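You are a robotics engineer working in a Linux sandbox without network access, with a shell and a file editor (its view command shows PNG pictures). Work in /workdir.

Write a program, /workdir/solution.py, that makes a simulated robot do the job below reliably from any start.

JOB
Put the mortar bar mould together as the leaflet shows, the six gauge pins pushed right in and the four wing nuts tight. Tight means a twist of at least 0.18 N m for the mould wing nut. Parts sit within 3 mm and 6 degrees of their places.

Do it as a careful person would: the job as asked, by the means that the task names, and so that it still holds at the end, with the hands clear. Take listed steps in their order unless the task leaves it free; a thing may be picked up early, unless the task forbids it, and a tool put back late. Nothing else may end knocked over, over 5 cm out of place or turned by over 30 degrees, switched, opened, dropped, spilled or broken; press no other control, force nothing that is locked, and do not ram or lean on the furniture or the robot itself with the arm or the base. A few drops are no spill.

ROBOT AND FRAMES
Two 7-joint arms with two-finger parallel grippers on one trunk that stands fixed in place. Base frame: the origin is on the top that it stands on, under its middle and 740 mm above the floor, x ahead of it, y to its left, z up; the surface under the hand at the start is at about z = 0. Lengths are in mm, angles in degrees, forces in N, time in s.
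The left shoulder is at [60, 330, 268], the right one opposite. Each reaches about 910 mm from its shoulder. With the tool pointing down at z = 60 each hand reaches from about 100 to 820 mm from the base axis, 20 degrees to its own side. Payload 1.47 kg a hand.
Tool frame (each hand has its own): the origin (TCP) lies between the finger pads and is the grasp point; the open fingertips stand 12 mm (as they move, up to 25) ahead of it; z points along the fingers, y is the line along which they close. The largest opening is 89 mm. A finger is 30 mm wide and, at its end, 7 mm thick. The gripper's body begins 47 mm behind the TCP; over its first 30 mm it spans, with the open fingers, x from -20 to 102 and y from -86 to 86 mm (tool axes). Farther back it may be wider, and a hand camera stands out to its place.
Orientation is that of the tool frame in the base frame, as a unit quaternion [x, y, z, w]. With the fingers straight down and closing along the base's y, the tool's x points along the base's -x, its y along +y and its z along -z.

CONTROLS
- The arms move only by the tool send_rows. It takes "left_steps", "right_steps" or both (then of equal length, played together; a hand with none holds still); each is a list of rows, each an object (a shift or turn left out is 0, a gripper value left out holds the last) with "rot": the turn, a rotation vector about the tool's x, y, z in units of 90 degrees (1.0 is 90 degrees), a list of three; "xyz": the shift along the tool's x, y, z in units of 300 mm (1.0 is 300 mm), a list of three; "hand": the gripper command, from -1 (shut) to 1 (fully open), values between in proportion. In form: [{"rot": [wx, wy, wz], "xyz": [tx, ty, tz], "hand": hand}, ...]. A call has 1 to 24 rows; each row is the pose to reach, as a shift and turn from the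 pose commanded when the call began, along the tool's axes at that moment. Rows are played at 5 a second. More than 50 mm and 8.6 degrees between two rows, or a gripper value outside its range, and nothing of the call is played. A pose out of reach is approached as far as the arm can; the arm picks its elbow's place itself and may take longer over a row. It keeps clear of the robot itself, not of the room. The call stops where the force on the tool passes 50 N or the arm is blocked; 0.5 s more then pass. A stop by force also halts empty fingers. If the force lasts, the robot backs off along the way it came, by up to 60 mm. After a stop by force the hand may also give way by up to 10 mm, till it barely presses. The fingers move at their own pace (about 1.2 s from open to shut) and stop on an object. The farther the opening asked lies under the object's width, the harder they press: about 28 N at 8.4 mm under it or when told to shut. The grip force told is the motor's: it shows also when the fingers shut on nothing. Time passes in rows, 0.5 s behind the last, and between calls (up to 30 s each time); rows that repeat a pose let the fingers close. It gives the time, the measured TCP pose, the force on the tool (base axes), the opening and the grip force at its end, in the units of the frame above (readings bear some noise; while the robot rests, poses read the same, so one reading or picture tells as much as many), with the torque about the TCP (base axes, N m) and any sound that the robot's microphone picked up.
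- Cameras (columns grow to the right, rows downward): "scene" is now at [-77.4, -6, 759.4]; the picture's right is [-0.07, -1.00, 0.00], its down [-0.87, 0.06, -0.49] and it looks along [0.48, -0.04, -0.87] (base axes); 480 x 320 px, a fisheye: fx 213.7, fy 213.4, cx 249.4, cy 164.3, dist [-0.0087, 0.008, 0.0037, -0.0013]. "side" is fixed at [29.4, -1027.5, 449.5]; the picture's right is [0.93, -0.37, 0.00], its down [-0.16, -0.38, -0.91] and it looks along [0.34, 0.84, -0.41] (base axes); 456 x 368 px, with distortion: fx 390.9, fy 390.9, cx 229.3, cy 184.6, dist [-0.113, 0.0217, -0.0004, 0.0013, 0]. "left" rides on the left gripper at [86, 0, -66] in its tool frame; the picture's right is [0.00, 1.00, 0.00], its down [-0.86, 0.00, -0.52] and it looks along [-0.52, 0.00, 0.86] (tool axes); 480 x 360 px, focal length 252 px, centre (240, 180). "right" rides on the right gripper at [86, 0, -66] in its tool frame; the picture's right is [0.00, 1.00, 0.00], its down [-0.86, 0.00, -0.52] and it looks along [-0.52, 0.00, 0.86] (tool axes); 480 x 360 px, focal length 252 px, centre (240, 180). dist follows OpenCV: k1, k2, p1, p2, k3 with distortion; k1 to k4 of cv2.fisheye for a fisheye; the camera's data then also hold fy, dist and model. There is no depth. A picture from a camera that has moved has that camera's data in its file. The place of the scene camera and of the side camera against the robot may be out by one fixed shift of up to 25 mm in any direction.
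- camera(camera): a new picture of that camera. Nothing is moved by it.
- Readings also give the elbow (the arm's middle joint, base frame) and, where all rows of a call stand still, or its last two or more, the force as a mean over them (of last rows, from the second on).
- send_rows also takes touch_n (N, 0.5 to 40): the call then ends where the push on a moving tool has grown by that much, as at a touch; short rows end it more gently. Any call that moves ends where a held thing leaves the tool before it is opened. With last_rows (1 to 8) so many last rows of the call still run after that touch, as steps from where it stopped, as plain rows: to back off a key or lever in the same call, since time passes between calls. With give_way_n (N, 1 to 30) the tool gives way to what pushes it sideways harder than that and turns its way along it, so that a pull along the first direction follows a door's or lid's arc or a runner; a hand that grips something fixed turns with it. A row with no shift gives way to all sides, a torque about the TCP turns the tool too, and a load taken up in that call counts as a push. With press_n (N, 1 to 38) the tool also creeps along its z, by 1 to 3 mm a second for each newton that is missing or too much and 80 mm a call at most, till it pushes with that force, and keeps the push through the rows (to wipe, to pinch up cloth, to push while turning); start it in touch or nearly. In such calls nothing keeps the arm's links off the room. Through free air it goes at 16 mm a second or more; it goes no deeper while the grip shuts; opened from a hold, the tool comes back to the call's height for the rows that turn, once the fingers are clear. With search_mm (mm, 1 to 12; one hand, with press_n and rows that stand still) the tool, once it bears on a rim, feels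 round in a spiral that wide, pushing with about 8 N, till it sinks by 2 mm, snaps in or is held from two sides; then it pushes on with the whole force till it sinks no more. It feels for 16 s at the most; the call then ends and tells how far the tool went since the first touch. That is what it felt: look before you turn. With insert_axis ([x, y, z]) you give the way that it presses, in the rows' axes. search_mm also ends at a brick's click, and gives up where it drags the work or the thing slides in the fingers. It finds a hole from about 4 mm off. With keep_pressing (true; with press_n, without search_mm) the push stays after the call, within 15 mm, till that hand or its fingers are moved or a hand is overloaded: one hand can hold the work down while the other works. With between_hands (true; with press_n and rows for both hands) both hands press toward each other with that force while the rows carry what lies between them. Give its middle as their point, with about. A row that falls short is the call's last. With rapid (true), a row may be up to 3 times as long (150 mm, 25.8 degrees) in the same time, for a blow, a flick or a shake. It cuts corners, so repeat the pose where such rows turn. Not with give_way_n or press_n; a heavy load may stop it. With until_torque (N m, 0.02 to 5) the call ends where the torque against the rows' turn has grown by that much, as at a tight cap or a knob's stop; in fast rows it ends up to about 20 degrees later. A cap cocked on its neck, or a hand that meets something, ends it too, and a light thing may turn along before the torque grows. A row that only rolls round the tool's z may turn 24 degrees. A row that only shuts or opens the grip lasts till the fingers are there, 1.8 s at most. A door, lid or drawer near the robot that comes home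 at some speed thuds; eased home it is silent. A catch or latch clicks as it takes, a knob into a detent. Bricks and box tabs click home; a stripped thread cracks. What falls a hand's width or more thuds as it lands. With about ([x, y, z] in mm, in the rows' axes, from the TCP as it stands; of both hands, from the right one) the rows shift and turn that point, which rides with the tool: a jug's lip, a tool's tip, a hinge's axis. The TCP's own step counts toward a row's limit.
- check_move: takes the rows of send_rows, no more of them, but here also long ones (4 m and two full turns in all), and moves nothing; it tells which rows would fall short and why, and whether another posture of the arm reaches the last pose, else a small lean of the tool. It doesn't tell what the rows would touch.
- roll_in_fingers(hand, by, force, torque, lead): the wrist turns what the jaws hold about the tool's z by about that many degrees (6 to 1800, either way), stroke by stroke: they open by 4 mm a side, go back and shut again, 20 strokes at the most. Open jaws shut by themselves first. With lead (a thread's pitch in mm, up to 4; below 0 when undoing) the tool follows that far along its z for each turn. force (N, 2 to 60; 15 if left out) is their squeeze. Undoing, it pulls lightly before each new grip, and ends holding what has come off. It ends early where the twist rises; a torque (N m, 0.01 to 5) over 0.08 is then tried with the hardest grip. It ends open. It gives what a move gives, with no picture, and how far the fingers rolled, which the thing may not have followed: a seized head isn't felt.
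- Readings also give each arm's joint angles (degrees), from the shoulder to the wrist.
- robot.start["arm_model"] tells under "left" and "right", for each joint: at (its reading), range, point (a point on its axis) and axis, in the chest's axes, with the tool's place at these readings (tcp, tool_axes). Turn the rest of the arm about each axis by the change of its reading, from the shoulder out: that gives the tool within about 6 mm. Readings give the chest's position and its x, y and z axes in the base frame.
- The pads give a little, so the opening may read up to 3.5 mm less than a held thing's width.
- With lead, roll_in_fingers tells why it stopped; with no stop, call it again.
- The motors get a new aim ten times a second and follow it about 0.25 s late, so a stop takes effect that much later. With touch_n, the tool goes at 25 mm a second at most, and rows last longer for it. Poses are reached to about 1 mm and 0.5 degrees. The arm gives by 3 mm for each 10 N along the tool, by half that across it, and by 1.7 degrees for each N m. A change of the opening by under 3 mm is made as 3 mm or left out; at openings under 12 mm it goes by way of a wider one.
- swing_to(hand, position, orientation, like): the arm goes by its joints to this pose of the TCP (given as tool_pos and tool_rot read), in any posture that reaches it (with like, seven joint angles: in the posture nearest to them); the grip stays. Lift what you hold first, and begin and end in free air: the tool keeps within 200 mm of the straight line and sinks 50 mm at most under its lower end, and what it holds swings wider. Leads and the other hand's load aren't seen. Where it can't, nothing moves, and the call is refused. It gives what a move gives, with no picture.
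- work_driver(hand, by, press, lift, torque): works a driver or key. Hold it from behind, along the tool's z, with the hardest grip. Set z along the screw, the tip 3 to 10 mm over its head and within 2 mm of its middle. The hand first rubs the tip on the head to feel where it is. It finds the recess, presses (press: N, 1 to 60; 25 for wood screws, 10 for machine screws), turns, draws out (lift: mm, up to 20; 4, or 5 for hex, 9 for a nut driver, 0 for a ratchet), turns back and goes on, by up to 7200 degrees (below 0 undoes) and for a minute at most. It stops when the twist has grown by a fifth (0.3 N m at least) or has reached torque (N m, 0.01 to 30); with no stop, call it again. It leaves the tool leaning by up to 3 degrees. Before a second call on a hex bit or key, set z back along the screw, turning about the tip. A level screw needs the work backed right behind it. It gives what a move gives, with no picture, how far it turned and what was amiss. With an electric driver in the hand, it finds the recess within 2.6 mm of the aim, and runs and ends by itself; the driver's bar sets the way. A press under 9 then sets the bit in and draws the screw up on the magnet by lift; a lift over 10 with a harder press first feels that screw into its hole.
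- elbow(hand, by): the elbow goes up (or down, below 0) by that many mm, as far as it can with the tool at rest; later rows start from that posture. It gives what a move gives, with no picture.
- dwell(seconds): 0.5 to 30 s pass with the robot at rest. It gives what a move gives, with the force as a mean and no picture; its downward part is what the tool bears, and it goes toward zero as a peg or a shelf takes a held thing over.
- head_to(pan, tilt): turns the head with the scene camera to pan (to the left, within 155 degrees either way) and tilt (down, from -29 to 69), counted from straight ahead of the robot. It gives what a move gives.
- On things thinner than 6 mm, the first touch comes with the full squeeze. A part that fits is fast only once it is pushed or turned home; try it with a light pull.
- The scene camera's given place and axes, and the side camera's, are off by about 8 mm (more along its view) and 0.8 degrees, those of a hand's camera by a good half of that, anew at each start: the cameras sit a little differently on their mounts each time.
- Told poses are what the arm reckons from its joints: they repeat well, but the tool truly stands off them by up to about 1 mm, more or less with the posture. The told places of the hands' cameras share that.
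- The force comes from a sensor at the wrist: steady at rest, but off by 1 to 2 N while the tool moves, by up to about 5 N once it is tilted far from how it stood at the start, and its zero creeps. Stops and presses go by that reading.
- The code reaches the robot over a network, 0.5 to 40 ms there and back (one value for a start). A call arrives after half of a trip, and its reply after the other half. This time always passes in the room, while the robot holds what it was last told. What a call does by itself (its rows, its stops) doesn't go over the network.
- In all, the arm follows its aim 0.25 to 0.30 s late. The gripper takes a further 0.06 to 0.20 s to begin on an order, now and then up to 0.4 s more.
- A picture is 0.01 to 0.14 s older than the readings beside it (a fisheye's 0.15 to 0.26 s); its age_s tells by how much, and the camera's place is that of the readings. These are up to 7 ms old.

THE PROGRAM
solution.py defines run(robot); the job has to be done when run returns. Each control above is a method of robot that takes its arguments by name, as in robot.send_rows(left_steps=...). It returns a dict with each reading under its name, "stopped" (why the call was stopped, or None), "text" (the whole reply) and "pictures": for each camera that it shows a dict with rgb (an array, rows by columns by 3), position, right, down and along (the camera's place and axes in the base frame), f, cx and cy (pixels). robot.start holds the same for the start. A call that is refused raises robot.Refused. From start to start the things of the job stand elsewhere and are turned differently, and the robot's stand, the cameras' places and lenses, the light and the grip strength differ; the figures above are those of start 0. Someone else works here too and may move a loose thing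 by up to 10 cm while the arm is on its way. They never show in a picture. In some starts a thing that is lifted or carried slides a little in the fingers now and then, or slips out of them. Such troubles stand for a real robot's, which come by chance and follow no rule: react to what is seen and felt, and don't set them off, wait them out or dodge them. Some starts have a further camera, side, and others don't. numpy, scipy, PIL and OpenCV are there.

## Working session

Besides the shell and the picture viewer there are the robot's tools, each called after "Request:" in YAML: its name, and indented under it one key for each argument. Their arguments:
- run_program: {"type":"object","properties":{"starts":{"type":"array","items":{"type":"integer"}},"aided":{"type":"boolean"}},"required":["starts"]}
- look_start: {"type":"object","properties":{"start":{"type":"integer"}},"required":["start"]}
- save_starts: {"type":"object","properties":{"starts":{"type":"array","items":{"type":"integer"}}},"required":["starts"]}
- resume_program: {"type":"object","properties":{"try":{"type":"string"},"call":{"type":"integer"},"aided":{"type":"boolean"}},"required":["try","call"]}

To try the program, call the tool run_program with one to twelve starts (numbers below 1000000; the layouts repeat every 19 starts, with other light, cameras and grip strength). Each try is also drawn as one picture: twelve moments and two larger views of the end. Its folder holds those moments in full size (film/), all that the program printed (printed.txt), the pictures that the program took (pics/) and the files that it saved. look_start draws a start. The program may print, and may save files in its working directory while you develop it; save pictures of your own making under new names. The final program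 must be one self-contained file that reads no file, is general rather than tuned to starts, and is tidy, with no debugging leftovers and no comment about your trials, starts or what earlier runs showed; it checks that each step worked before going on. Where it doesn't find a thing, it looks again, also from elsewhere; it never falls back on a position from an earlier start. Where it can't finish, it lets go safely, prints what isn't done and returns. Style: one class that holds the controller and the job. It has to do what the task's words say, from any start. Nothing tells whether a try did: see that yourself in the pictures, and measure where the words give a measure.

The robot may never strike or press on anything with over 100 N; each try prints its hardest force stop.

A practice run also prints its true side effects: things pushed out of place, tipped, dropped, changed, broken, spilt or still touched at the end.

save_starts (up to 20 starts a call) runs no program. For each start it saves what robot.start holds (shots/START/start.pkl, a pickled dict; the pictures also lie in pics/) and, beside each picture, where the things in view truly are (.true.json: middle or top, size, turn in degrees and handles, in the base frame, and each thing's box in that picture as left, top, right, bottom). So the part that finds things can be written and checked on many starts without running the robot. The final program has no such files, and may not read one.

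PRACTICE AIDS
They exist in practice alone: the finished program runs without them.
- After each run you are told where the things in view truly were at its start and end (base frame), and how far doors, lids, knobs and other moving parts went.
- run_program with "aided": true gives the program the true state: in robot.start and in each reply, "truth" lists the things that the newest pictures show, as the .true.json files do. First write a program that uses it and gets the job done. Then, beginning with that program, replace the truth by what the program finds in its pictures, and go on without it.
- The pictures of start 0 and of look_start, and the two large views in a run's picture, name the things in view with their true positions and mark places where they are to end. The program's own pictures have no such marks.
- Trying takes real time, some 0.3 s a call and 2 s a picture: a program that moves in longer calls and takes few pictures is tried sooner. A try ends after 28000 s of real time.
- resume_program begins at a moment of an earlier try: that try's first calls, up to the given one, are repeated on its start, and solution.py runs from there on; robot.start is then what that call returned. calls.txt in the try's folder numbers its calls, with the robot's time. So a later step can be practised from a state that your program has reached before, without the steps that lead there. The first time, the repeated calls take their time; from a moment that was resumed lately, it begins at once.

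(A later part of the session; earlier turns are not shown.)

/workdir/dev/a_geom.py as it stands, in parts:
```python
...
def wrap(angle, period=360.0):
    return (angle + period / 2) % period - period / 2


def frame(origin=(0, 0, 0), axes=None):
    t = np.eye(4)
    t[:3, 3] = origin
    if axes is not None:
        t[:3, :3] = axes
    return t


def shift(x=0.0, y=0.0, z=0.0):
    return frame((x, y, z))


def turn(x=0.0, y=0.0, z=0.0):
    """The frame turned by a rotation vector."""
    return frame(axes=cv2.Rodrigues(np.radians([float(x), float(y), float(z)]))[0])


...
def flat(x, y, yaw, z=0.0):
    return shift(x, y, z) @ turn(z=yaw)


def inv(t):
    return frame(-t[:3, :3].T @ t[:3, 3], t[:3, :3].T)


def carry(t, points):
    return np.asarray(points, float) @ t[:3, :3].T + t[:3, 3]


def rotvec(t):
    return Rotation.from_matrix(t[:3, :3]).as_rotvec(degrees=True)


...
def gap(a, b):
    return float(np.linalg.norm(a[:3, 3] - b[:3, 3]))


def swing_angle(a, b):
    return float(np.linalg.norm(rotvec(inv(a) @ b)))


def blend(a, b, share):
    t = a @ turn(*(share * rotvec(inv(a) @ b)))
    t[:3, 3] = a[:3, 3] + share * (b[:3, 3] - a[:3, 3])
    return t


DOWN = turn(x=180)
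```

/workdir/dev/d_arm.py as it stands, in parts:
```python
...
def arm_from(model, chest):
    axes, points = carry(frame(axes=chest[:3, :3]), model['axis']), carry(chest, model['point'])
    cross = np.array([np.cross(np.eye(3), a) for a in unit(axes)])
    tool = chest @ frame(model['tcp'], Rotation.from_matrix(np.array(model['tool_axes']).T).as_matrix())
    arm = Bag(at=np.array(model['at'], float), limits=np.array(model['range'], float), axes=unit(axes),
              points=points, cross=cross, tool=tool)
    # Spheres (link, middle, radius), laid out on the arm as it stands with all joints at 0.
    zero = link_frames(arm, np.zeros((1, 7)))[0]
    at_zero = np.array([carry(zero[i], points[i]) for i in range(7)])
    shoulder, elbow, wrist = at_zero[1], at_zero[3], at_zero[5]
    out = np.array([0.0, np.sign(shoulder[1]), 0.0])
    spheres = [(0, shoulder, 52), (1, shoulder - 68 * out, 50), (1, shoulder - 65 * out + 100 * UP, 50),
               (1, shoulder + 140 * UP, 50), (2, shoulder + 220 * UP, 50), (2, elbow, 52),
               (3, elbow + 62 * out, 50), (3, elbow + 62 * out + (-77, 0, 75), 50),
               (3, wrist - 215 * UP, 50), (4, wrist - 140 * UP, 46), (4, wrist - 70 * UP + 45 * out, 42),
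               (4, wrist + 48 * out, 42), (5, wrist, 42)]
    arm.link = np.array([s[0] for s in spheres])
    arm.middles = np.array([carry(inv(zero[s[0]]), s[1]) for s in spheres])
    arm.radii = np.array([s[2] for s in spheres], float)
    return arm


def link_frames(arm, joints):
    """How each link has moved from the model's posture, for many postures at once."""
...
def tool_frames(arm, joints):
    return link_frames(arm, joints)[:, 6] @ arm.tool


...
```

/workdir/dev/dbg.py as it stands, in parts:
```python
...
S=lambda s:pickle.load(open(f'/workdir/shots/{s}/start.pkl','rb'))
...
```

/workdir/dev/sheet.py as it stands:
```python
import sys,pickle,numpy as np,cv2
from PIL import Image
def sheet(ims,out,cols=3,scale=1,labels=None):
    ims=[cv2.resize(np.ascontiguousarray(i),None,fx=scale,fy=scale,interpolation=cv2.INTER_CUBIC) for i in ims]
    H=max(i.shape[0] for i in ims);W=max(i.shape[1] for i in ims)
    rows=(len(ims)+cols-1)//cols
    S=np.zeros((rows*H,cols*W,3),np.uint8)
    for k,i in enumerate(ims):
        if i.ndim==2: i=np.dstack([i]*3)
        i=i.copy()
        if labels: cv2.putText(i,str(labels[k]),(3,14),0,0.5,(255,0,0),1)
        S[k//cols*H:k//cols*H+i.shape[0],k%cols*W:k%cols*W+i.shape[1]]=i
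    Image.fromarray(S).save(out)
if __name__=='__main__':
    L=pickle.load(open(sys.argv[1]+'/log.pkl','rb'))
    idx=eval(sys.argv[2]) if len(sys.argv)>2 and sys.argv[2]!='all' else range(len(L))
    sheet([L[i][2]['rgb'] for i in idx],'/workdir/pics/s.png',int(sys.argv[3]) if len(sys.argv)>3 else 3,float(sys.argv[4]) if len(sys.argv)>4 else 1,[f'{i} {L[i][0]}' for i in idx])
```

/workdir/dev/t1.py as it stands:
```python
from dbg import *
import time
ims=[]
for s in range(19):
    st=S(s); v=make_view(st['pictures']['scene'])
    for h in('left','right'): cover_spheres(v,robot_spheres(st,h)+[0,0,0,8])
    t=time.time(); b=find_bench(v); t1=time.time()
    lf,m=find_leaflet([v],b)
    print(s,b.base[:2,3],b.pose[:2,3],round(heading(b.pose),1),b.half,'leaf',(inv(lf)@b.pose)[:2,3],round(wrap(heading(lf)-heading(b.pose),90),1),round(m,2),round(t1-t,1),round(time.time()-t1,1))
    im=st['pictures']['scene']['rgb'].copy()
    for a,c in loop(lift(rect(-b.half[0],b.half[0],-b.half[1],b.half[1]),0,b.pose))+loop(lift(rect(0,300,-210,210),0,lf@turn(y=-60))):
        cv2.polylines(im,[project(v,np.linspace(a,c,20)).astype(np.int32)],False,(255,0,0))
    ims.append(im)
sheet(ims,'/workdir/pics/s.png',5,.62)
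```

```bash
cd /workdir; head -c 5000 runs/005_start0/printed.txt; python3 dev/sheet.py runs/005_start0 "range(6)" 3 1
```

```text
move right [ 300. -450.  300.] err [-0.4  0.3 -0.5] [0.11 0.   0.11] F [-0.3, 0.1, 0.0] w 88.8  []
move left [421. 162. 150.] err [ -5.  -12.3  22. ] [-0.08  0.08 13.14] F [0.2, -0.4, -0.2] w 40.5  []
[139.4, -108.3, -56.2, 128.6, -83.8, 127.4, -175.4]
move left [421. 162.  60.] err [ -6.3 -12.2  93.2] [0.   0.   0.41] F [-0.7, -0.2, 0.1] w 40.5  []
TRUTH pre {'centre': [421.0, 162.0, 11.0], 'yaw': -93.0, 'tilt': 0, 'foot_top_z': [0.0, 21.0]}
move left [421. 162.  28.] err [ -6.5 -12.2 117.1] [ 0.5  -0.12  0.57] F [-0.3, -0.1, 0.0] w 40.5  []
grip left 0 0.0 20.8 [-0.2, -0.1, 0.1] None
move left [421. 162. 130.] err [ -6.2 -10.2  12.4] [0. 0. 0.] F [0.1, 0.0, -0.1] w 0.0  []
TRUTH held {'centre': [421.0, 162.0, 11.0], 'yaw': -93.0, 'tilt': 0, 'foot_top_z': [0.0, 21.0]}
[0.1, 0.0, -0.1]
move left [415.1  -8.5 100. ] err [ -2.1 127.4  34.5] [ 0.4  -0.09 11.76] F [0.0, 0.1, 0.0] w 0.0  []
TRUTH over {'centre': [478.0, -64.0, 6.0], 'yaw': -139.0, 'tilt': 90, 'foot_top_z': [0.0, 12.0]}
move left [415.1  -8.5  85. ] err [0.  9.6 4.6] [-0.16 -0.01  0.16] F [0.0, -0.2, 0.5] w 0.0 stopped in row 18 (left hand): the force on the tool changed by as much as was asked; the commanded pose now lies on the row's line, as far along as the tool got []
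TRUTH on {'centre': [478.0, -64.0, 6.0], 'yaw': -139.0, 'tilt': 90, 'foot_top_z': [0.0, 12.0]}
t: 26.0
left_tool_pos: [415.1, 1.1, 89.6]
left_tool_rot: [0.65, 0.76, 0.002, -0.001]
left_ft_force: [0.0, -0.2, 0.5]
left_wrist_torque: [0.0, -0.04, 0.0]
left_width: 0.0
left_grip_force: 20.9
left_joint angles: [154.3, -93.9, -77.8, 117.1, -88.0, 103.0, -169.9]
left_elbow: [346.0, 411.1, 259.1]
right_tool_pos: [300.0, -449.4, 299.8]
right_tool_rot: [0.001, 1.0, -0.001, -0.001]
right_ft_force: [-0.3, 0.0, 0.0]
right_wrist_torque: [0.0, -0.05, 0.0]
right_width: 88.8
right_grip_force: 0.1
right_joint angles: [52.8, -72.4, -41.1, 136.1, -40.8, 106.4, -155.5]
right_elbow: [-73.8, -564.1, 394.0]
left joints allow a turn about the tool's z of: [0.0, -340.0]
chest position: [-0.1, -0.1, 268.0]
chest axes: [[1.0, 0.0, 0.0], [0.0, 1.0, 0.0], [0.0, 0.0, 1.0]]
head pan, tilt: [-4.2, 61.0]
stopped in row 18 (left hand): the force on the tool changed by as much as was asked; the commanded pose now lies on the row's line, as far along as the tool got
roll 180 26.8 [413.5, 1.2, 89.5] J7 -175.2 F [0.6, -0.6, 2.5] T [-0.01, -0.07, 0.0] 0.0 
t: 26.8
left_tool_pos: [413.5, 1.2, 89.5]
left_tool_rot: [0.686, 0.728, 0.002, 0.0]
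left_ft_force: [0.6, -0.6, 2.5]
left_wrist_torque: [-0.01, -0.07, 0.0]
left_width: 0.0
left_grip_force: 20.7
left_joint angles: [154.1, -93.7, -77.9, 117.6, -87.9, 102.7, -175.2]
left_elbow: [345.9, 412.1, 259.9]
left hand out of reach, approached as far as the arm can: row 1 (row 1: joint 7 at its end (1 is at the shoulder); short by 0.0 mm and 17.0 degrees)
right_tool_pos: [300.0, -449.4, 299.8]
right_tool_rot: [0.0, 1.0, -0.001, -0.001]
right_ft_force: [-0.3, 0.0, 0.2]
right_wrist_torque: [-0.01, -0.05, 0.0]
right_width: 88.8
right_grip_force: 0.1
right_joint angles: [52.8, -72.4, -41.1, 136.1, -40.8, 106.4, -155.5]
right_elbow: [-73.8, -564.1, 394.0]
left joints allow a turn about the tool's z of: [0.0, -350.0]
chest position: [-0.1, -0.1, 268.0]
chest axes: [[1.0, 0.0, 0.0], [0.0, 1.0, 0.0], [0.0, 0.0, 1.0]]
head pan, tilt: [-4.2, 61.0]
TRUTH turned {'centre': [478.0, -64.0, 6.0], 'yaw': -139.0, 'tilt': 90, 'foot_top_z': [0.0, 12.0]}
grip left 46 46.1 0.1 [-0.2, 0.2, 0.3] None
roll -180 30.7 [414.6, 0.7, 88.6] J7 4.1 F [0.4, -0.3, 0.2] T [0.05, 0.03, 0.0] 46.1 
grip left 0 4.3 26.5 [1.1, 0.0, -0.2] None
34.8
roll 180 33.2 [414.6, 0.7, 89.7] J7 -12.3 F [-0.7, 0.1, 1.3] T [0.0, -0.01, -0.01] 0.0 stopped in row 3 (left hand): the held thing left the tool; the commanded pose is now the measured one
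TRUTH turned {'centre': [478.0, -64.0, 6.0], 'yaw': -139.0, 'tilt': 90, 'foot_top_z': [0.0, 12.0]}
grip left 46 46.1 0.0 [-0.3, -0.4, -0.1] None
roll -180 36.9 [415.2, 0.7, 89.6] J7 167.3 F [-0.6, -0.3, 0.0] T [0.03, -0.07, -0.01] 46.1 
grip left 0 0.0 19.7 [-0.2, 0.2, -0.1] None
42.1
roll 180 41.1 [424.1, 1.9, 85.0] J7 -13.2 F [15.4, -3.2, 2.4] T [-0.03, -0.35, 0.16] 0.0 
TRUTH turned {'centre': [478.0, -64.0, 6.0], 'yaw': -139.0, 'tilt': 90, 'foot_top_z': [0.0, 12.0]}
grip left 46 46.1 0.0 [-0.1, -0.2, -0.2] None
roll -180 45.3 [415.5, 1.0, 81.8] J7 164.9 F [0.0, -0.3, 0.2] T [0.04, -0.03, 0.0] 46.1 
grip left 0 5.6 27.4 [-2.5, 1.4, 0.9] None
53.1
roll 180 49.4 [410.1, -4.8, 81.6] J7 -13.8 F [-8.5, -8.5, 7.1] T [-0.23, 0.1, -0.01] 5.6 
TRUTH turned {'centre': [478.0, -64.0, 6.0], 'yaw': -139.0, 'tilt': 90, 'foot_top_z': [0.0, 12.0]}
grip left 46 46.1 0.1 [-0.4, 0.0, 0.3] None
roll -180 53.3 [415.2, 0.5, 77.4] J7 162.6 F [0.1, 0.3, 0.0] T [-0.04, -0.02, 0.0] 46.1 
grip left 0 5.6 27.5 [-6.3, 2.3, 1.3] None
64.0
roll 180 57.2 [410.3, -3.9, 76.1] J7 -14.6 F [-7.4, -7.6, 5.9] T [-0.15, 0.09, -0.02] 5.6 
TRUTH turned {'centre': [478.0, -64.0, 6.0], 'yaw': -139.0, 'tilt': 90, 'foot_top_z': [0
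```

View /workdir/pics/s.png

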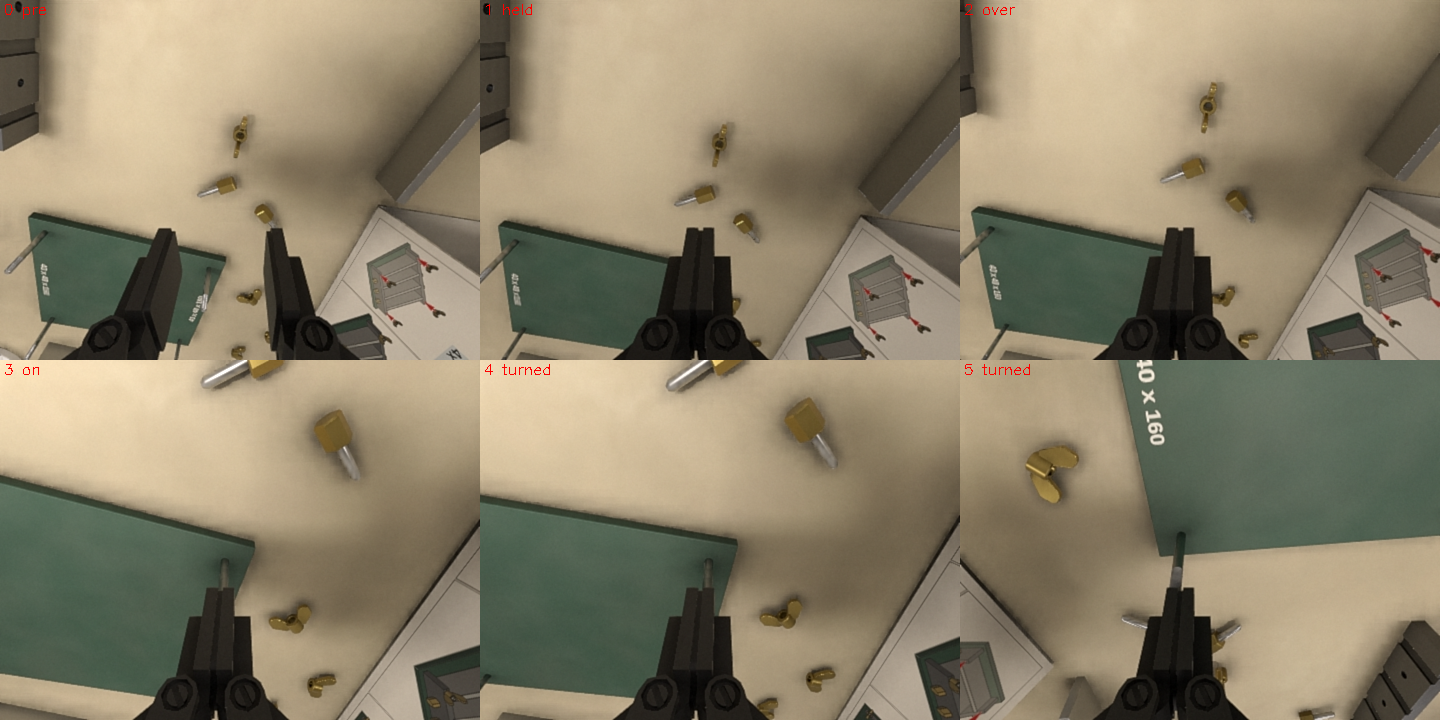

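```bash
cd /workdir/dev; python3 - <<'E'
from dbg import *
st=S(0)
for h in('left','right'):
    m=st['arm_model'][h]; print(h,m['range'])
    arm=arm_from(m,frame(st['chest position'],np.array(st['chest axes']).T))
    L=link_frames(arm,np.zeros((1,7)))[0]
    for i in range(7): print(i,carry(L[i],arm.points[i]),L[i][:3,:3]@arm.axes[i])
    print(tool_frames(arm,np.zeros((1,7)))[0])
for s in range(19):
    st=S(s); print(s,st['left_joint angles'],st['right_joint angles'],st['left_tool_pos'],st['right_tool_pos'])
E
python3 t1.py
```

```text
left [[-175.0, 175.0], [-116.0, 118.0], [-175.0, 175.0], [-3.0, 181.0], [-175.0, 175.0], [-95.0, 178.0], [-175.0, 175.0]]
0 [ 60.03 329.88 268.  ] [ 0.  0. -1.]
1 [ 60.03 329.88 268.  ] [ 0.  1. -0.]
2 [ 60.11 329.88 561.05] [-0.  0. -1.]
3 [112.54 329.84 561.05] [0. 1. 0.]
4 [ 35.12 329.9  903.59] [-0.  0. -1.]
5 [ 35.12 329.9  903.59] [0. 1. 0.]
6 [ -40.88  329.9  1000.58] [-0.  0. -1.]
[[  -1.     -0.      0.    -40.84]
 [   0.     -1.     -0.    329.92]
 [   0.     -0.      1.   1150.38]
 [   0.      0.      0.      1.  ]]
right [[-175.0, 175.0], [-116.0, 118.0], [-175.0, 175.0], [-3.0, 181.0], [-175.0, 175.0], [-95.0, 178.0], [-175.0, 175.0]]
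0 [  59.77 -330.12  268.  ] [0. 0. 1.]
1 [  59.77 -330.12  268.  ] [0. 1. 0.]
2 [  59.74 -330.12  561.04] [-0.  0.  1.]
3 [ 112.28 -330.15  560.99] [ 0.  1. -0.]
4 [  34.72 -330.08  903.42] [-0.  0.  1.]
5 [  34.72 -330.08  903.42] [0. 1. 0.]
6 [ -41.35 -330.03 1000.41] [-0. -0.  1.]
[[  -1.     -0.     -0.    -41.41]
 [   0.     -1.     -0.   -329.99]
 [  -0.     -0.      1.   1150.21]
 [   0.      0.      0.      1.  ]]
0 [39.9, -11.8, -0.9, 117.2, -0.2, 74.6, -141.0] [73.7, -44.6, -40.0, 122.9, -27.0, 93.9, -139.1] [385.6, 67.5, 302.7] [377.7, -266.4, 349.1]
1 [32.0, -31.6, -4.1, 125.6, -2.2, 85.9, -151.3] [-33.4, 35.0, 46.6, 81.5, -25.6, 74.3, -165.2] [342.4, 190.1, 351.0] [665.5, -330.1, 216.5]
2 [36.9, -13.8, 0.7, 115.9, 0.2, 77.8, -142.5] [65.1, -40.3, -44.9, 131.6, -27.6, 80.6, -147.2] [383.0, 80.0, 322.1] [402.5, -292.4, 280.5]
3 [35.5, -26.9, -15.9, 123.4, -7.2, 82.7, -157.9] [63.2, -22.5, -24.2, 121.8, -9.2, 79.0, -137.6] [394.7, 241.3, 337.8] [372.2, -121.5, 320.4]
4 [40.6, -7.6, 0.9, 110.2, 0.1, 77.4, -138.6] [73.6, -42.1, -41.6, 124.9, -26.5, 89.2, -139.3] [389.9, 38.1, 319.4] [387.1, -253.5, 329.6]
5 [-43.9, -30.3, 25.5, 134.5, 13.1, 73.7, 154.7] [30.7, 7.9, 9.2, 93.1, -1.3, 79.1, -140.0] [391.3, 405.6, 274.1] [462.4, -2.7, 315.6]
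6 [-51.8, -20.3, 12.4, 116.7, 4.3, 83.2, 139.3] [43.2, 2.2, 4.6, 103.3, -0.2, 74.4, -132.1] [362.3, 553.8, 349.7] [390.0, 33.1, 295.0]
7 [11.1, 3.7, 18.7, 109.3, -1.2, 67.2, -149.6] [77.5, -35.8, -43.9, 120.7, -24.0, 87.0, -139.2] [489.2, 89.1, 249.6] [404.9, -224.1, 333.8]
8 [37.2, -12.9, 0.9, 116.3, 0.2, 76.6, -141.9] [104.6, -36.1, -89.8, 111.4, -38.1, 72.9, -152.3] [384.8, 74.6, 314.5] [549.6, -329.7, 216.1]
9 [61.0, -23.2, -22.4, 119.5, -8.6, 82.2, -138.5] [34.8, -21.5, -14.1, 129.9, -5.4, 71.0, -156.6] [369.7, 128.5, 339.3] [411.6, -212.5, 274.5]
10 [-59.6, -17.8, 34.7, 128.2, 10.9, 67.0, 149.5] [29.6, 9.4, 11.4, 95.5, -1.9, 75.3, -138.6] [431.5, 474.0, 249.8] [462.8, 7.9, 290.1]
11 [6.5, 18.8, 31.3, 91.8, -10.1, 72.3, -140.4] [-56.6, -30.0, 39.8, 126.9, 19.2, 77.7, 155.2] [529.5, 26.9, 252.3] [423.8, -375.0, 293.8]
12 [-40.3, -31.8, 20.3, 133.5, 10.8, 77.0, 154.6] [36.5, -8.9, 3.9, 109.4, 0.6, 79.6, -139.8] [377.6, 413.1, 293.0] [388.5, -47.7, 332.5]
13 [37.7, -18.4, -15.7, 131.3, -5.4, 66.4, -155.1] [82.0, -26.2, -49.7, 122.6, -20.3, 75.9, -139.5] [418.4, 197.5, 249.3] [427.4, -177.5, 286.5]
14 [46.1, -15.7, -8.2, 117.4, -2.2, 78.2, -141.3] [35.9, 36.7, -50.8, 81.2, 28.5, 75.5, 163.5] [380.2, 92.0, 322.8] [665.0, -329.8, 216.7]
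15 [31.3, 9.6, 9.8, 94.8, -1.7, 75.8, -138.6] [-66.3, -25.3, 42.8, 117.1, 17.0, 82.3, 151.3] [462.8, -9.6, 292.3] [440.4, -417.5, 330.5]
16 [16.9, 19.2, 22.7, 91.6, -7.7, 70.9, -138.9] [75.4, -54.7, -48.1, 129.3, -37.5, 93.2, -139.7] [516.7, -1.8, 242.0] [390.0, -319.9, 299.8]
17 [32.5, -7.1, 8.7, 108.4, 1.1, 78.7, -139.1] [-57.4, -31.2, 41.3, 134.0, 21.1, 71.7, 152.6] [390.0, 34.4, 327.1] [414.9, -382.0, 253.7]
18 [61.6, -27.8, -23.6, 121.6, -10.8, 84.2, -138.4] [77.1, -36.6, -44.0, 122.1, -24.6, 86.4, -139.0] [360.8, 151.7, 344.3] [403.2, -226.9, 327.7]
0 [308.66 -71.09] [358.66 -91.09] 0.0 [405. 635.] leaf [-198.84   -8.05] 2.0 0.72 0.4 0.3
1 [458.  47.] [511.28 -19.42] 88.5 [370. 580.] leaf [-248.01  -49.38] 2.0 0.67 0.3 0.2
2 [277.68 -55.07] [292.68 -90.07] 0.0 [420. 660.] leaf [-209.9   -7.8] -1.0 0.69 0.3 0.2
3 [365.88   6.02] [375.86   6.54] 3.0 [425. 655.] leaf [-217.84  -18.08] -5.0 0.67 0.3 0.2
4 [338. -37.] [358. -62.] 0.0 [415. 650.] leaf [-208.59   15.29] 2.0 0.64 0.3 0.2
5 [309.2 256.4] [469.99 105.92] 49.5 [645. 585.] leaf [-478.05  160.76] -3.0 0.52 0.3 0.3
6 [386.04 235.34] [386.04 245.34] 0.0 [435. 645.] leaf [-184.76   -9.91] -4.0 0.71 0.3 0.2
7 [367.63 -70.65] [397.63 -25.65] 0.0 [435. 650.] leaf [-184.19   -9.67] -3.0 0.72 0.3 0.2
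8 [326. -34.] [321.26 -23.87] 88.5 [655. 430.] leaf [-201.22    9.56] 3.0 0.76 0.3 0.2
9 [464. -19.] [453.48   0.73] 1.5 [645. 395.] leaf [-225.03   -1.49] -1.0 0.69 0.3 0.2
10 [282.5 270.5] [377.5 205.5] 0.0 [430. 650.] leaf [-198.25   12.54] -1.0 0.74 0.2 0.2
11 [ 383.12 -204.16] [422.13 -30.44] 25.5 [545. 645.] leaf [-344.26 -215.54] -2.0 0.51 0.3 0.2
12 [336.8 208.4] [369.36 169.16] 51.0 [625. 475.] leaf [-182.04   34.64] -7.0 0.71 0.3 0.2
13 [312.6    6.04] [362.4  192.71] 85.5 [825. 400.] leaf [-175.16  181.23] 5.0 0.7 0.2 0.2
14 [344. -31.] [344. -66.] 0.0 [385. 650.] leaf [-236.09  -18.83] -2.0 0.74 0.2 0.1
15 [ 392. -196.] [ 429.19 -146.58] 39.0 [485. 630.] leaf [-296.72  -66.12] -7.0 0.46 0.2 0.2
16 [ 356.95 -142.44] [ 408.28 -211.83] 46.5 [410. 600.] leaf [-209.34  -38.02] 2.0 0.67 0.3 0.1
17 [334.04 -97.72] [334.04 -62.72] 0.0 [435. 650.] leaf [-185.01   -6.77] 1.0 0.76 0.2 0.2
18 [338.  47.] [402.45  25.31] 88.5 [665. 430.] leaf [-201.6     0.54] 1.0 0.73 0.3 0.2
```

```bash
cd /workdir/dev; cat >> d_arm.py <<'E'


def solve(arm, goals, joints, rounds):
    """Newton steps toward the tool frames, with the third joint held; also tells which postures got there."""
    joints = np.array(joints, float)
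    for _ in range(rounds):
        links = link_frames(arm, joints)
        tools = links[:, 6] @ arm.tool
        axes = (links[..., :3, :3] @ arm.axes[..., None])[..., 0]
        points = (links[..., :3, :3] @ arm.points[..., None])[..., 0] + links[..., :3, 3]
        jacobian = np.concatenate([np.cross(axes, tools[:, None, :3, 3] - points), 250 * axes], axis=2)
        jacobian[:, 2] = 0
        twist = np.cross(tools[:, :3, :3], goals[:, :3, :3], axis=1).sum(axis=2) / 2
        miss = np.concatenate([goals[:, :3, 3] - tools[:, :3, 3], 250 * twist], axis=1)
        step = np.linalg.solve(jacobian @ np.swapaxes(jacobian, 1, 2) + 30 * np.eye(7), jacobian @ miss[..., None])
        joints += np.degrees(step[..., 0]) / np.maximum(np.abs(step).max(axis=1) / 0.45, 1)
    return joints, (np.linalg.norm(miss, axis=1) < 0.5) & (np.sum(tools[:, :3, :3] * goals[:, :3, :3], (1, 2)) > 2.9)


def postures(arm, goals):
    """For each tool frame, postures with the elbow swung out by different amounts, and which of them are real."""
    way = goals[:, :3, 3] - 247 * goals[:, :3, 2] - arm.points[0]
    azimuth = np.arctan2(way[:, 1], way[:, 0])
    lean = np.arctan2(goals[:, 0, 2] * np.cos(azimuth) + goals[:, 1, 2] * np.sin(azimuth), -goals[:, 2, 2])
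    out, up = np.hypot(way[:, 0], way[:, 1]) - 76 * np.cos(lean), way[:, 2] - 76 * np.sin(lean)
    bend = np.arccos(np.clip((out ** 2 + up ** 2 - 298 ** 2 - 351 ** 2) / (2 * 298 * 351), -0.99, 0.97))
    joints = np.zeros((len(goals), 7))
    joints[:, 0] = np.degrees(azimuth) * arm.axes[0, 2]
    joints[:, 1] = np.degrees(np.arctan2(out, up) - np.arctan2(351 * np.sin(bend), 298 + 351 * np.cos(bend))) - 10
    joints[:, 3] = np.degrees(bend) + 23
    joints[:, 5] = 180 - np.degrees(lean) - joints[:, 1] - joints[:, 3]
    rest = np.swapaxes(tool_frames(arm, joints)[:, :3, :3], 1, 2) @ goals[:, :3, :3]
    joints[:, 6] = np.degrees(np.arctan2(rest[:, 1, 0] - rest[:, 0, 1], rest[:, 0, 0] + rest[:, 1, 1])) * arm.roll
    found = [solve(arm, goals, joints, 9)]
    for sign in (1, -1):
        joints = found[0][0].copy()
        for swivel in (22, 45, 70):
            joints[:, 2] = sign * swivel
            found.append(solve(arm, goals, joints, 6))
            joints = found[-1][0].copy()
    return wrap(np.stack([f[0] for f in found], axis=1)), np.stack([f[1] for f in found], axis=1)


def strain(arm, joints):
    """How awkward postures are: near a joint's end, a straight elbow or wrist, or swung far out."""
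    room = np.minimum(joints - arm.limits[:, 0], arm.limits[:, 1] - joints)
    room[..., 3] = np.minimum(room[..., 3], joints[..., 3] - 30)
    room[..., 5] = np.minimum(room[..., 5], np.abs(joints[..., 5]) - 6)
    cost = (np.maximum(30 - room, 0) ** 2).sum(axis=-1) / 200 + (joints[..., 2] / 60) ** 2
    return np.where(room.min(axis=-1) > 5, cost, np.inf)


def grown(solids, margin):
    return [planes - (0, 0, 0, margin) for planes in solids]


def clearance(middles, radii, solids):
    """For each row of spheres, the least distance to any of the convex solids."""
    starts = np.cumsum([0] + [len(planes) for planes in solids[:-1]])
    planes = np.vstack(solids).astype(np.float32)
    heights = middles.astype(np.float32) @ planes[:, :3].T + planes[:, 3]
    return (np.maximum.reduceat(heights, starts, axis=-1).min(axis=-1) - radii).min(axis=-1)


def sphere_gap(middles, radii, others, other_radii):
    apart = np.linalg.norm(middles[..., :, None, :] - others[..., None, :, :], axis=-1)
    return (apart - radii[:, None] - other_radii).min(axis=(-1, -2))


def carry_all(frames, points):
    return np.asarray(points, float) @ np.swapaxes(frames[..., :3, :3], -1, -2) + frames[..., None, :3, 3]
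E
sed -i 's/              points=points, cross=cross, tool=tool)/              points=points, cross=cross, tool=tool, roll=np.sign(axes[6] @ tool[:3, 2]))/' d_arm.py
python3 - <<'E'
from dbg import *
import time
st=S(0)
for h in('left','right'):
    arm=arm_from(st['arm_model'][h],frame(st['chest position'],np.array(st['chest axes']).T)); print(arm.axes[0],arm.points[0])
    rng=np.random.default_rng(0)
    G=np.array([flat(rng.uniform(100,600),rng.uniform(-300,300),rng.uniform(-180,180),rng.uniform(30,300))@DOWN@turn(y=rng.uniform(-50,50)) for i in range(200)])
    t=time.time(); q,ok=postures(arm,G); print(time.time()-t,ok.mean(0),np.isfinite(strain(arm,q)).mean(0))
    d=np.linalg.norm(G[:,:3,3]-247*G[:,:3,2]-arm.points[0],axis=1); print(np.sort(d[~ok[:,0]]).round()[:20], d[ok[:,0]].max())
    print(postures(arm,np.array([frame(st[h+'_tool_pos'],Rotation.from_quat(st[h+'_tool_rot']).as_matrix())]))[0][0],st[h+'_joint angles'])
E
```

```text
[ 0.  0. -1.] [ 60.03 329.88 268.  ]
0.053441524505615234 [0.87 0.86 0.82 0.7  0.87 0.83 0.7 ] [0.74 0.77 0.78 0.75 0.73 0.76 0.76]
[115. 706. 726. 728. 733. 737. 740. 740. 741. 750. 752. 753. 754. 776. 781. 789. 790. 791. 793. 797.] 707.8891307504927
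[[  38.84  -11.84    0.    117.2    -0.     74.62 -141.25]
 [  14.36  -12.86   22.    117.15    4.95   74.84 -145.54]
 [ -12.67  -17.57   45.    116.88   12.7    76.06 -152.24]
 [ -34.57  -17.54   70.    117.92   19.46   67.9  -158.95]
 [  63.33  -12.86  -22.    117.15   -4.96   74.84 -136.97]
 [  90.36  -17.57  -45.    116.88  -12.71   76.07 -130.27]
 [ 112.25  -17.54  -70.    117.93  -19.46   67.9  -123.56]] [39.9, -11.8, -0.9, 117.2, -0.2, 74.6, -141.0]
[0. 0. 1.] [  59.77 -330.12  268.  ]
0.05228900909423828 [0.93 0.92 0.9  0.81 0.92 0.9  0.78] [0.82 0.82 0.83 0.82 0.81 0.83 0.81]
[518. 713. 720. 732. 735. 735. 742. 747. 755. 779. 781. 792. 828. 832. 944.] 721.6199377047511
[[  11.5   -29.58    0.    124.58   -0.19   85.16 -168.39]
 [ -19.14  -32.67   22.    124.27   11.47   86.65  179.03]
 [ -68.3   -56.65   45.    121.17   37.02  102.75  150.08]
 [ -68.76  -56.65   70.    126.35   46.59   89.59  144.76]
 [  42.15  -32.66  -22.    124.24  -11.84   86.75 -155.82]
 [  91.46  -56.72  -45.    121.1   -37.37  103.13 -126.85]
 [  91.99  -56.72  -70.    126.24  -46.88   90.1  -121.55]] [73.7, -44.6, -40.0, 122.9, -27.0, 93.9, -139.1]
```

```bash
cd /workdir/dev; cat > lib1.py <<'E'

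import pickle, time
np.set_printoptions(precision=2,suppress=True,linewidth=200)
class X:
    def __init__(s,robot):
        s.robot,s.now=robot,robot.start; s.log=[]; s.T=time.time(); s.tr=robot.start.get('truth')
        chest=frame(s.now['chest position'],np.array(s.now['chest axes']).T)
        try: model=robot.start['arm_model']
        except KeyError: model=MODEL
        s.arms={h:arm_from(model[h],chest) for h in('left','right')}
        s.aim={h:s.tool(h) for h in s.arms}; s.hand='left'
    def tool(s,h=None):
        h=h or s.hand; return frame(s.now[h+'_tool_pos'],Rotation.from_quat(s.now[h+'_tool_rot']).as_matrix())
    def get(s,k): return np.array(s.now[s.hand+'_'+k],float)
    def say(s,w):
        e=inv(s.aim[s.hand])@s.tool()
        print(f"{w} t={s.now['t']} p={s.get('tool_pos')} e={e[:3,3]} {rotvec(e)} F={s.get('ft_force')} T={s.get('wrist_torque')} w={s.get('width')} J7={s.get('joint angles')[6]}",s.now['stopped'] or '', *[l for l in s.now['text'].split('\n') if ':' not in l[:26] or l.startswith(('sound','heard'))])
    def rows(s,poses,width=None,**k):
        rows=[]
        for p in poses:
            d=inv(s.aim[s.hand])@p; r={'xyz':(d[:3,3]/300).tolist(),'rot':(rotvec(d)/90).tolist()}
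            if width is not None: r['hand']=float(np.clip(width/44.5-1,-1,1))
            rows.append(r)
        s.now=s.robot.send_rows(**{s.hand+'_steps':rows},**k)
        s.aim[s.hand]=poses[-1]
        if s.now['stopped'] or 'press_n' in k or 'give_way_n' in k: s.resync()
    def resync(s):
        t=s.tool(); f=t[:3,:3].T@s.get('ft_force'); s.aim[s.hand]=t@shift(*(-f*(.15,.15,.3)))
    def line(s,goal,step=40,hold=0,width=None,say='line',**k):
        a=s.aim[s.hand]; n=max(1,int(np.ceil(max(gap(a,goal)/step,swing_angle(a,goal)/8))))
        P=[blend(a,goal,(i+1)/n) for i in range(n)]+[goal]*hold
        for i in range(0,len(P),24):
            s.rows(P[i:i+24],width,**k)
            if s.now['stopped']: break
        s.say(say)
    def rel(s,x=0,y=0,z=0,**k): s.line(shift(x,y,z)@s.aim[s.hand],**k)
    def roll(s,deg,step=23,width=None,**k):
        n=int(np.ceil(abs(deg)/step)); rows=[{'rot':[0,0,deg*(i+1)/n/90]} for i in range(n)]
        if width is not None: rows[0]['hand']=width/44.5-1
        s.now=s.robot.send_rows(**{s.hand+'_steps':rows},**k); s.aim[s.hand]=s.aim[s.hand]@turn(z=deg)
        if s.now['stopped'] or 'press_n' in k or 'give_way_n' in k: s.resync()
        s.say(f'roll {deg}')
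    def jaws(s,w): s.rows([s.aim[s.hand]],w); s.say(f'jaws {w}')
    def best(s,goals,j7=None):
        q,ok=postures(s.arms[s.hand],np.array(goals)); c=np.where(ok,strain(s.arms[s.hand],q),np.inf)
        if j7 is not None: c=c+np.abs(q[...,6]-j7)/10
        i,j=np.unravel_index(c.argmin(),c.shape); assert np.isfinite(c[i,j]); return goals[i],q[i,j]
    def swing(s,goal,q=None):
        if q is None: q=s.best([goal])[1]
        s.now=s.robot.swing_to(hand=s.hand,position=goal[:3,3].tolist(),orientation=Rotation.from_matrix(goal[:3,:3]).as_quat().tolist(),like=q.tolist())
        s.aim[s.hand]=goal; s.say('swing'); print('   dq',s.get('joint angles')-q)
    def park(s,h):
        o=s.hand; s.hand=h; q=np.array([0,-15,0,55,0,100,s.get('joint angles')[6]]); q0=s.get('joint angles')
        for v in ((q+q0)/2,q): s.swing(tool_frames(s.arms[h],v[None])[0],v)
        s.hand=o
    def pic(s,name,what=None,near=None,c=None):
        c=c or s.hand; o=s.robot.camera(camera=c); p=o['pictures'][c]; s.tr=o.get('truth') or s.tr
        s.log.append((name,c,p,{k:v for k,v in s.now.items() if k not in('pictures','text','arm_model')},o.get('truth'),s.aim[s.hand]))
        pickle.dump(s.log,open('log.pkl','wb'))
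        if what:
            L=[t for t in s.tr if what in t['name']]
            if L:
                t=min(L,key=lambda t:np.hypot(t['centre'][0]-near[0],t['centre'][1]-near[1])); print('TRUTH',name,{k:v for k,v in t.items() if k not in('box','name','size')}); return t
E
cat > mk.sh <<'E'
#!/bin/bash
cd /workdir/dev; cat a_geom.py b_shape.py c_fit.py d_arm.py e_parts.py f_find.py lib1.py $1 > ../solution.py
E
chmod +x mk.sh
cat > e4.py <<'E'
def run(robot):
    x=X(robot); x.park('right')
    G,q=x.best([flat(421,162,-93+a,100)@DOWN for a in(0,180)]); x.swing(G,q); x.jaws(40)
    x.rel(z=-40); x.pic('pre','nut',(421,162))
    x.rel(z=-32,step=10); x.jaws(0); x.rel(z=100); x.pic('held','nut',(421,162))
    S=np.array([415.1,-8.5])
    G,q=x.best([flat(*S,a,130)@DOWN for a in range(0,360,10)],j7=120); x.swing(G,q)
    x.rel(z=-30); x.pic('over','nut',S)
    x.rel(z=-15,step=2,touch_n=3); x.pic('on','nut',S)
    for i in range(6):
        x.roll(180,press_n=4)
        x.pic('turned','nut',S)
        x.jaws(46); x.roll(-180); x.jaws(0)
    x.jaws(46); x.rel(z=50); x.pic('end','nut',S)
E
./mk.sh e4.py
```

```text
(no output)
```

Request:
run_program:
  starts: [0]
  aided: true

```text
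start 0: the program ran to its end; ended at 68 s after 48 calls; force stops 0; side effects: none; picture: runs/006_start0/film.png
truly, at the start (base frame, mm): mould base middle [313.0, -81.0, 33.0], turned 82.0 degrees; end plate middle [260.0, 227.0, 20.0], turned -12.0 degrees; gauge pin middle [326.0, 273.0, 7.0], turned -171.0 degrees; gauge pin middle [471.0, 72.0, 7.0], turned -44.0 degrees; gauge pin middle [408.0, 101.0, 7.0], turned -147.0 degrees; mould wall middle [123.0, 64.0, 20.0], turned 114.0 degrees; mould wall middle [579.0, 220.0, 20.0], turned 80.0 degrees; end plate middle [135.0, -508.0, 20.0], turned 166.0 degrees; gauge pin middle [295.0, -392.0, 7.0], turned 110.0 degrees; gauge pin middle [484.0, -285.0, 7.0], turned -114.0 degrees; gauge pin middle [476.0, -349.0, 7.0], turned 177.0 degrees; mould wall middle [325.0, -512.0, 20.0], turned 71.0 degrees; mould wall middle [258.0, -277.0, 20.0], turned -16.0 degrees; mould wing nut middle [478.0, -64.0, 6.0], turned -139.0 degrees; mould wing nut middle [421.0, 162.0, 11.0], turned -93.0 degrees; mould wing nut middle [489.0, -218.0, 6.0], turned 91.0 degrees
truly, at the end (base frame, mm): mould base middle [313.0, -81.0, 33.0], turned 82.0 degrees; end plate middle [260.0, 227.0, 20.0], turned -12.0 degrees; gauge pin middle [326.0, 273.0, 7.0], turned -171.0 degrees; gauge pin middle [471.0, 72.0, 7.0], turned -44.0 degrees; gauge pin middle [408.0, 101.0, 7.0], turned -147.0 degrees; mould wall middle [123.0, 64.0, 20.0], turned 114.0 degrees; mould wall middle [579.0, 220.0, 20.0], turned 80.0 degrees; end plate middle [135.0, -508.0, 20.0], turned 166.0 degrees; gauge pin middle [295.0, -392.0, 7.0], turned 110.0 degrees; gauge pin middle [484.0, -285.0, 7.0], turned -114.0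 degrees; gauge pin middle [476.0, -349.0, 7.0], turned 177.0 degrees; mould wall middle [325.0, -512.0, 20.0], turned 71.0 degrees; mould wall middle [258.0, -277.0, 20.0], turned -16.0 degrees; mould wing nut middle [478.0, -64.0, 6.0], turned -139.0 degrees; mould wing nut middle [415.0, -9.0, 66.0], turned 80.0 degrees; mould wing nut middle [489.0, -218.0, 6.0], turned 91.0 degrees
e tool's z of: [340.0, -60.0]
jaws 0 t=49.6 p=[415.3  -8.6  75.3] e=[0.99 0.   0.82] [-0.01 -0.16 -0.48] F=[ 1.4 -0.6  0.1] T=[ 0.03 -0.05  0.  ] w=12.5 J7=122.1  left joints allow a turn about the tool's z of: [340.0, -60.0]
roll 180 t=52.0 p=[415.2  -9.7  74.8] e=[ 0.08  0.11 -1.38] [0. 0. 0.] F=[-0.8 -0.4  4.6] T=[ 0.01 -0.03  0.03] w=12.5 J7=-49.1  left joints allow a turn about the tool's z of: [160.0, -240.0]
TRUTH turned {'centre': [415.0, -9.0, 66.0], 'yaw': -100.0, 'tilt': 0, 'foot_top_z': [55.0, 77.0]}
jaws 46 t=53.8 p=[415.2  -9.7  74.7] e=[ 0.08  0.11 -1.28] [-0.    0.    0.16] F=[-0.2  0.   0.1] T=[-0.01 -0.04  0.  ] w=46.1 J7=-49.2  left joints allow a turn about the tool's z of: [160.0, -240.0]
roll -180 t=55.9 p=[415.1  -8.8  72.1] e=[ 0.8  -0.37  1.32] [-0.07  0.09 -0.41] F=[ 0.2 -0.1  0.2] T=[ 0.02  0.02 -0.01] w=46.1 J7=122.6  left joints allow a turn about the tool's z of: [340.0, -60.0]
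jaws 0 t=57.5 p=[415.4  -8.8  72. ] e=[ 0.85 -0.07  1.42] [ 0.01  0.16 -0.25] F=[-0.1  0.   0.2] T=[0.01 0.04 0.  ] w=12.0 J7=122.5  left joints allow a turn about the tool's z of: [340.0, -60.0]
roll 180 t=59.9 p=[415.4  -9.5  71.6] e=[ 0.16  0.2  -1.17] [0. 0. 0.] F=[-1.5 -0.8  3.9] T=[ 0.06 -0.03  0.02] w=12.0 J7=-48.4  left joints allow a turn about the tool's z of: [160.0, -240.0]
TRUTH turned {'centre': [415.0, -9.0, 66.0], 'yaw': 80.0, 'tilt': 0, 'foot_top_z': [55.0, 76.0]}
jaws 46 t=61.2 p=[415.4  -8.4  69.6] e=[-0.93  0.4   0.83] [ 0.   -0.   -0.48] F=[-0.2 -0.1  0.2] T=[ 0.01 -0.03 -0.01] w=46.1 J7=-48.0  left joints allow a turn about the tool's z of: [160.0, -240.0]
roll -180 t=63.5 p=[415.4  -8.1  69.3] e=[ 1.22 -0.45  1.13] [-0.07  0.09 -0.32] F=[-0.3  0.1 -0.1] T=[-0.01 -0.05  0.  ] w=46.1 J7=122.6  left joints allow a turn about the tool's z of: [340.0, -60.0]
jaws 0 t=65.1 p=[415.4  -8.3  69.3] e=[ 1.03 -0.41  1.13] [-0.07  0.09 -0.32] F=[ 0.7 -0.1  0.3] T=[-0.02 -0.05  0.  ] w=12.0 J7=122.6  left joints allow a turn about the tool's z of: [340.0, -60.0]
jaws 46 t=66.7 p=[415.5  -8.3  69.3] e=[ 1.05 -0.32  1.13] [-0.07  0.09 -0.32] F=[-0.3  0.1  0.3] T=[-0.01 -0.05 -0.01] w=46.1 J7=122.6  left joints allow a turn about the tool's z of: [340.0, -60.0]
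line t=67.6 p=[414.4  -8.1 119.4] e=[ 1.04 -1.43  1.03] [-0.07  0.09 -0.32] F=[ 0.2 -0.1 -0.1] T=[ 0.02  0.02 -0.01] w=46.1 J7=123.1  left joints allow a turn about the tool's z of: [340.0, -50.0]
TRUTH end {'centre': [415.0, -9.0, 66.0], 'yaw': 80.0, 'tilt': 0, 'foot_top_z': [55.0, 76.0]}
```

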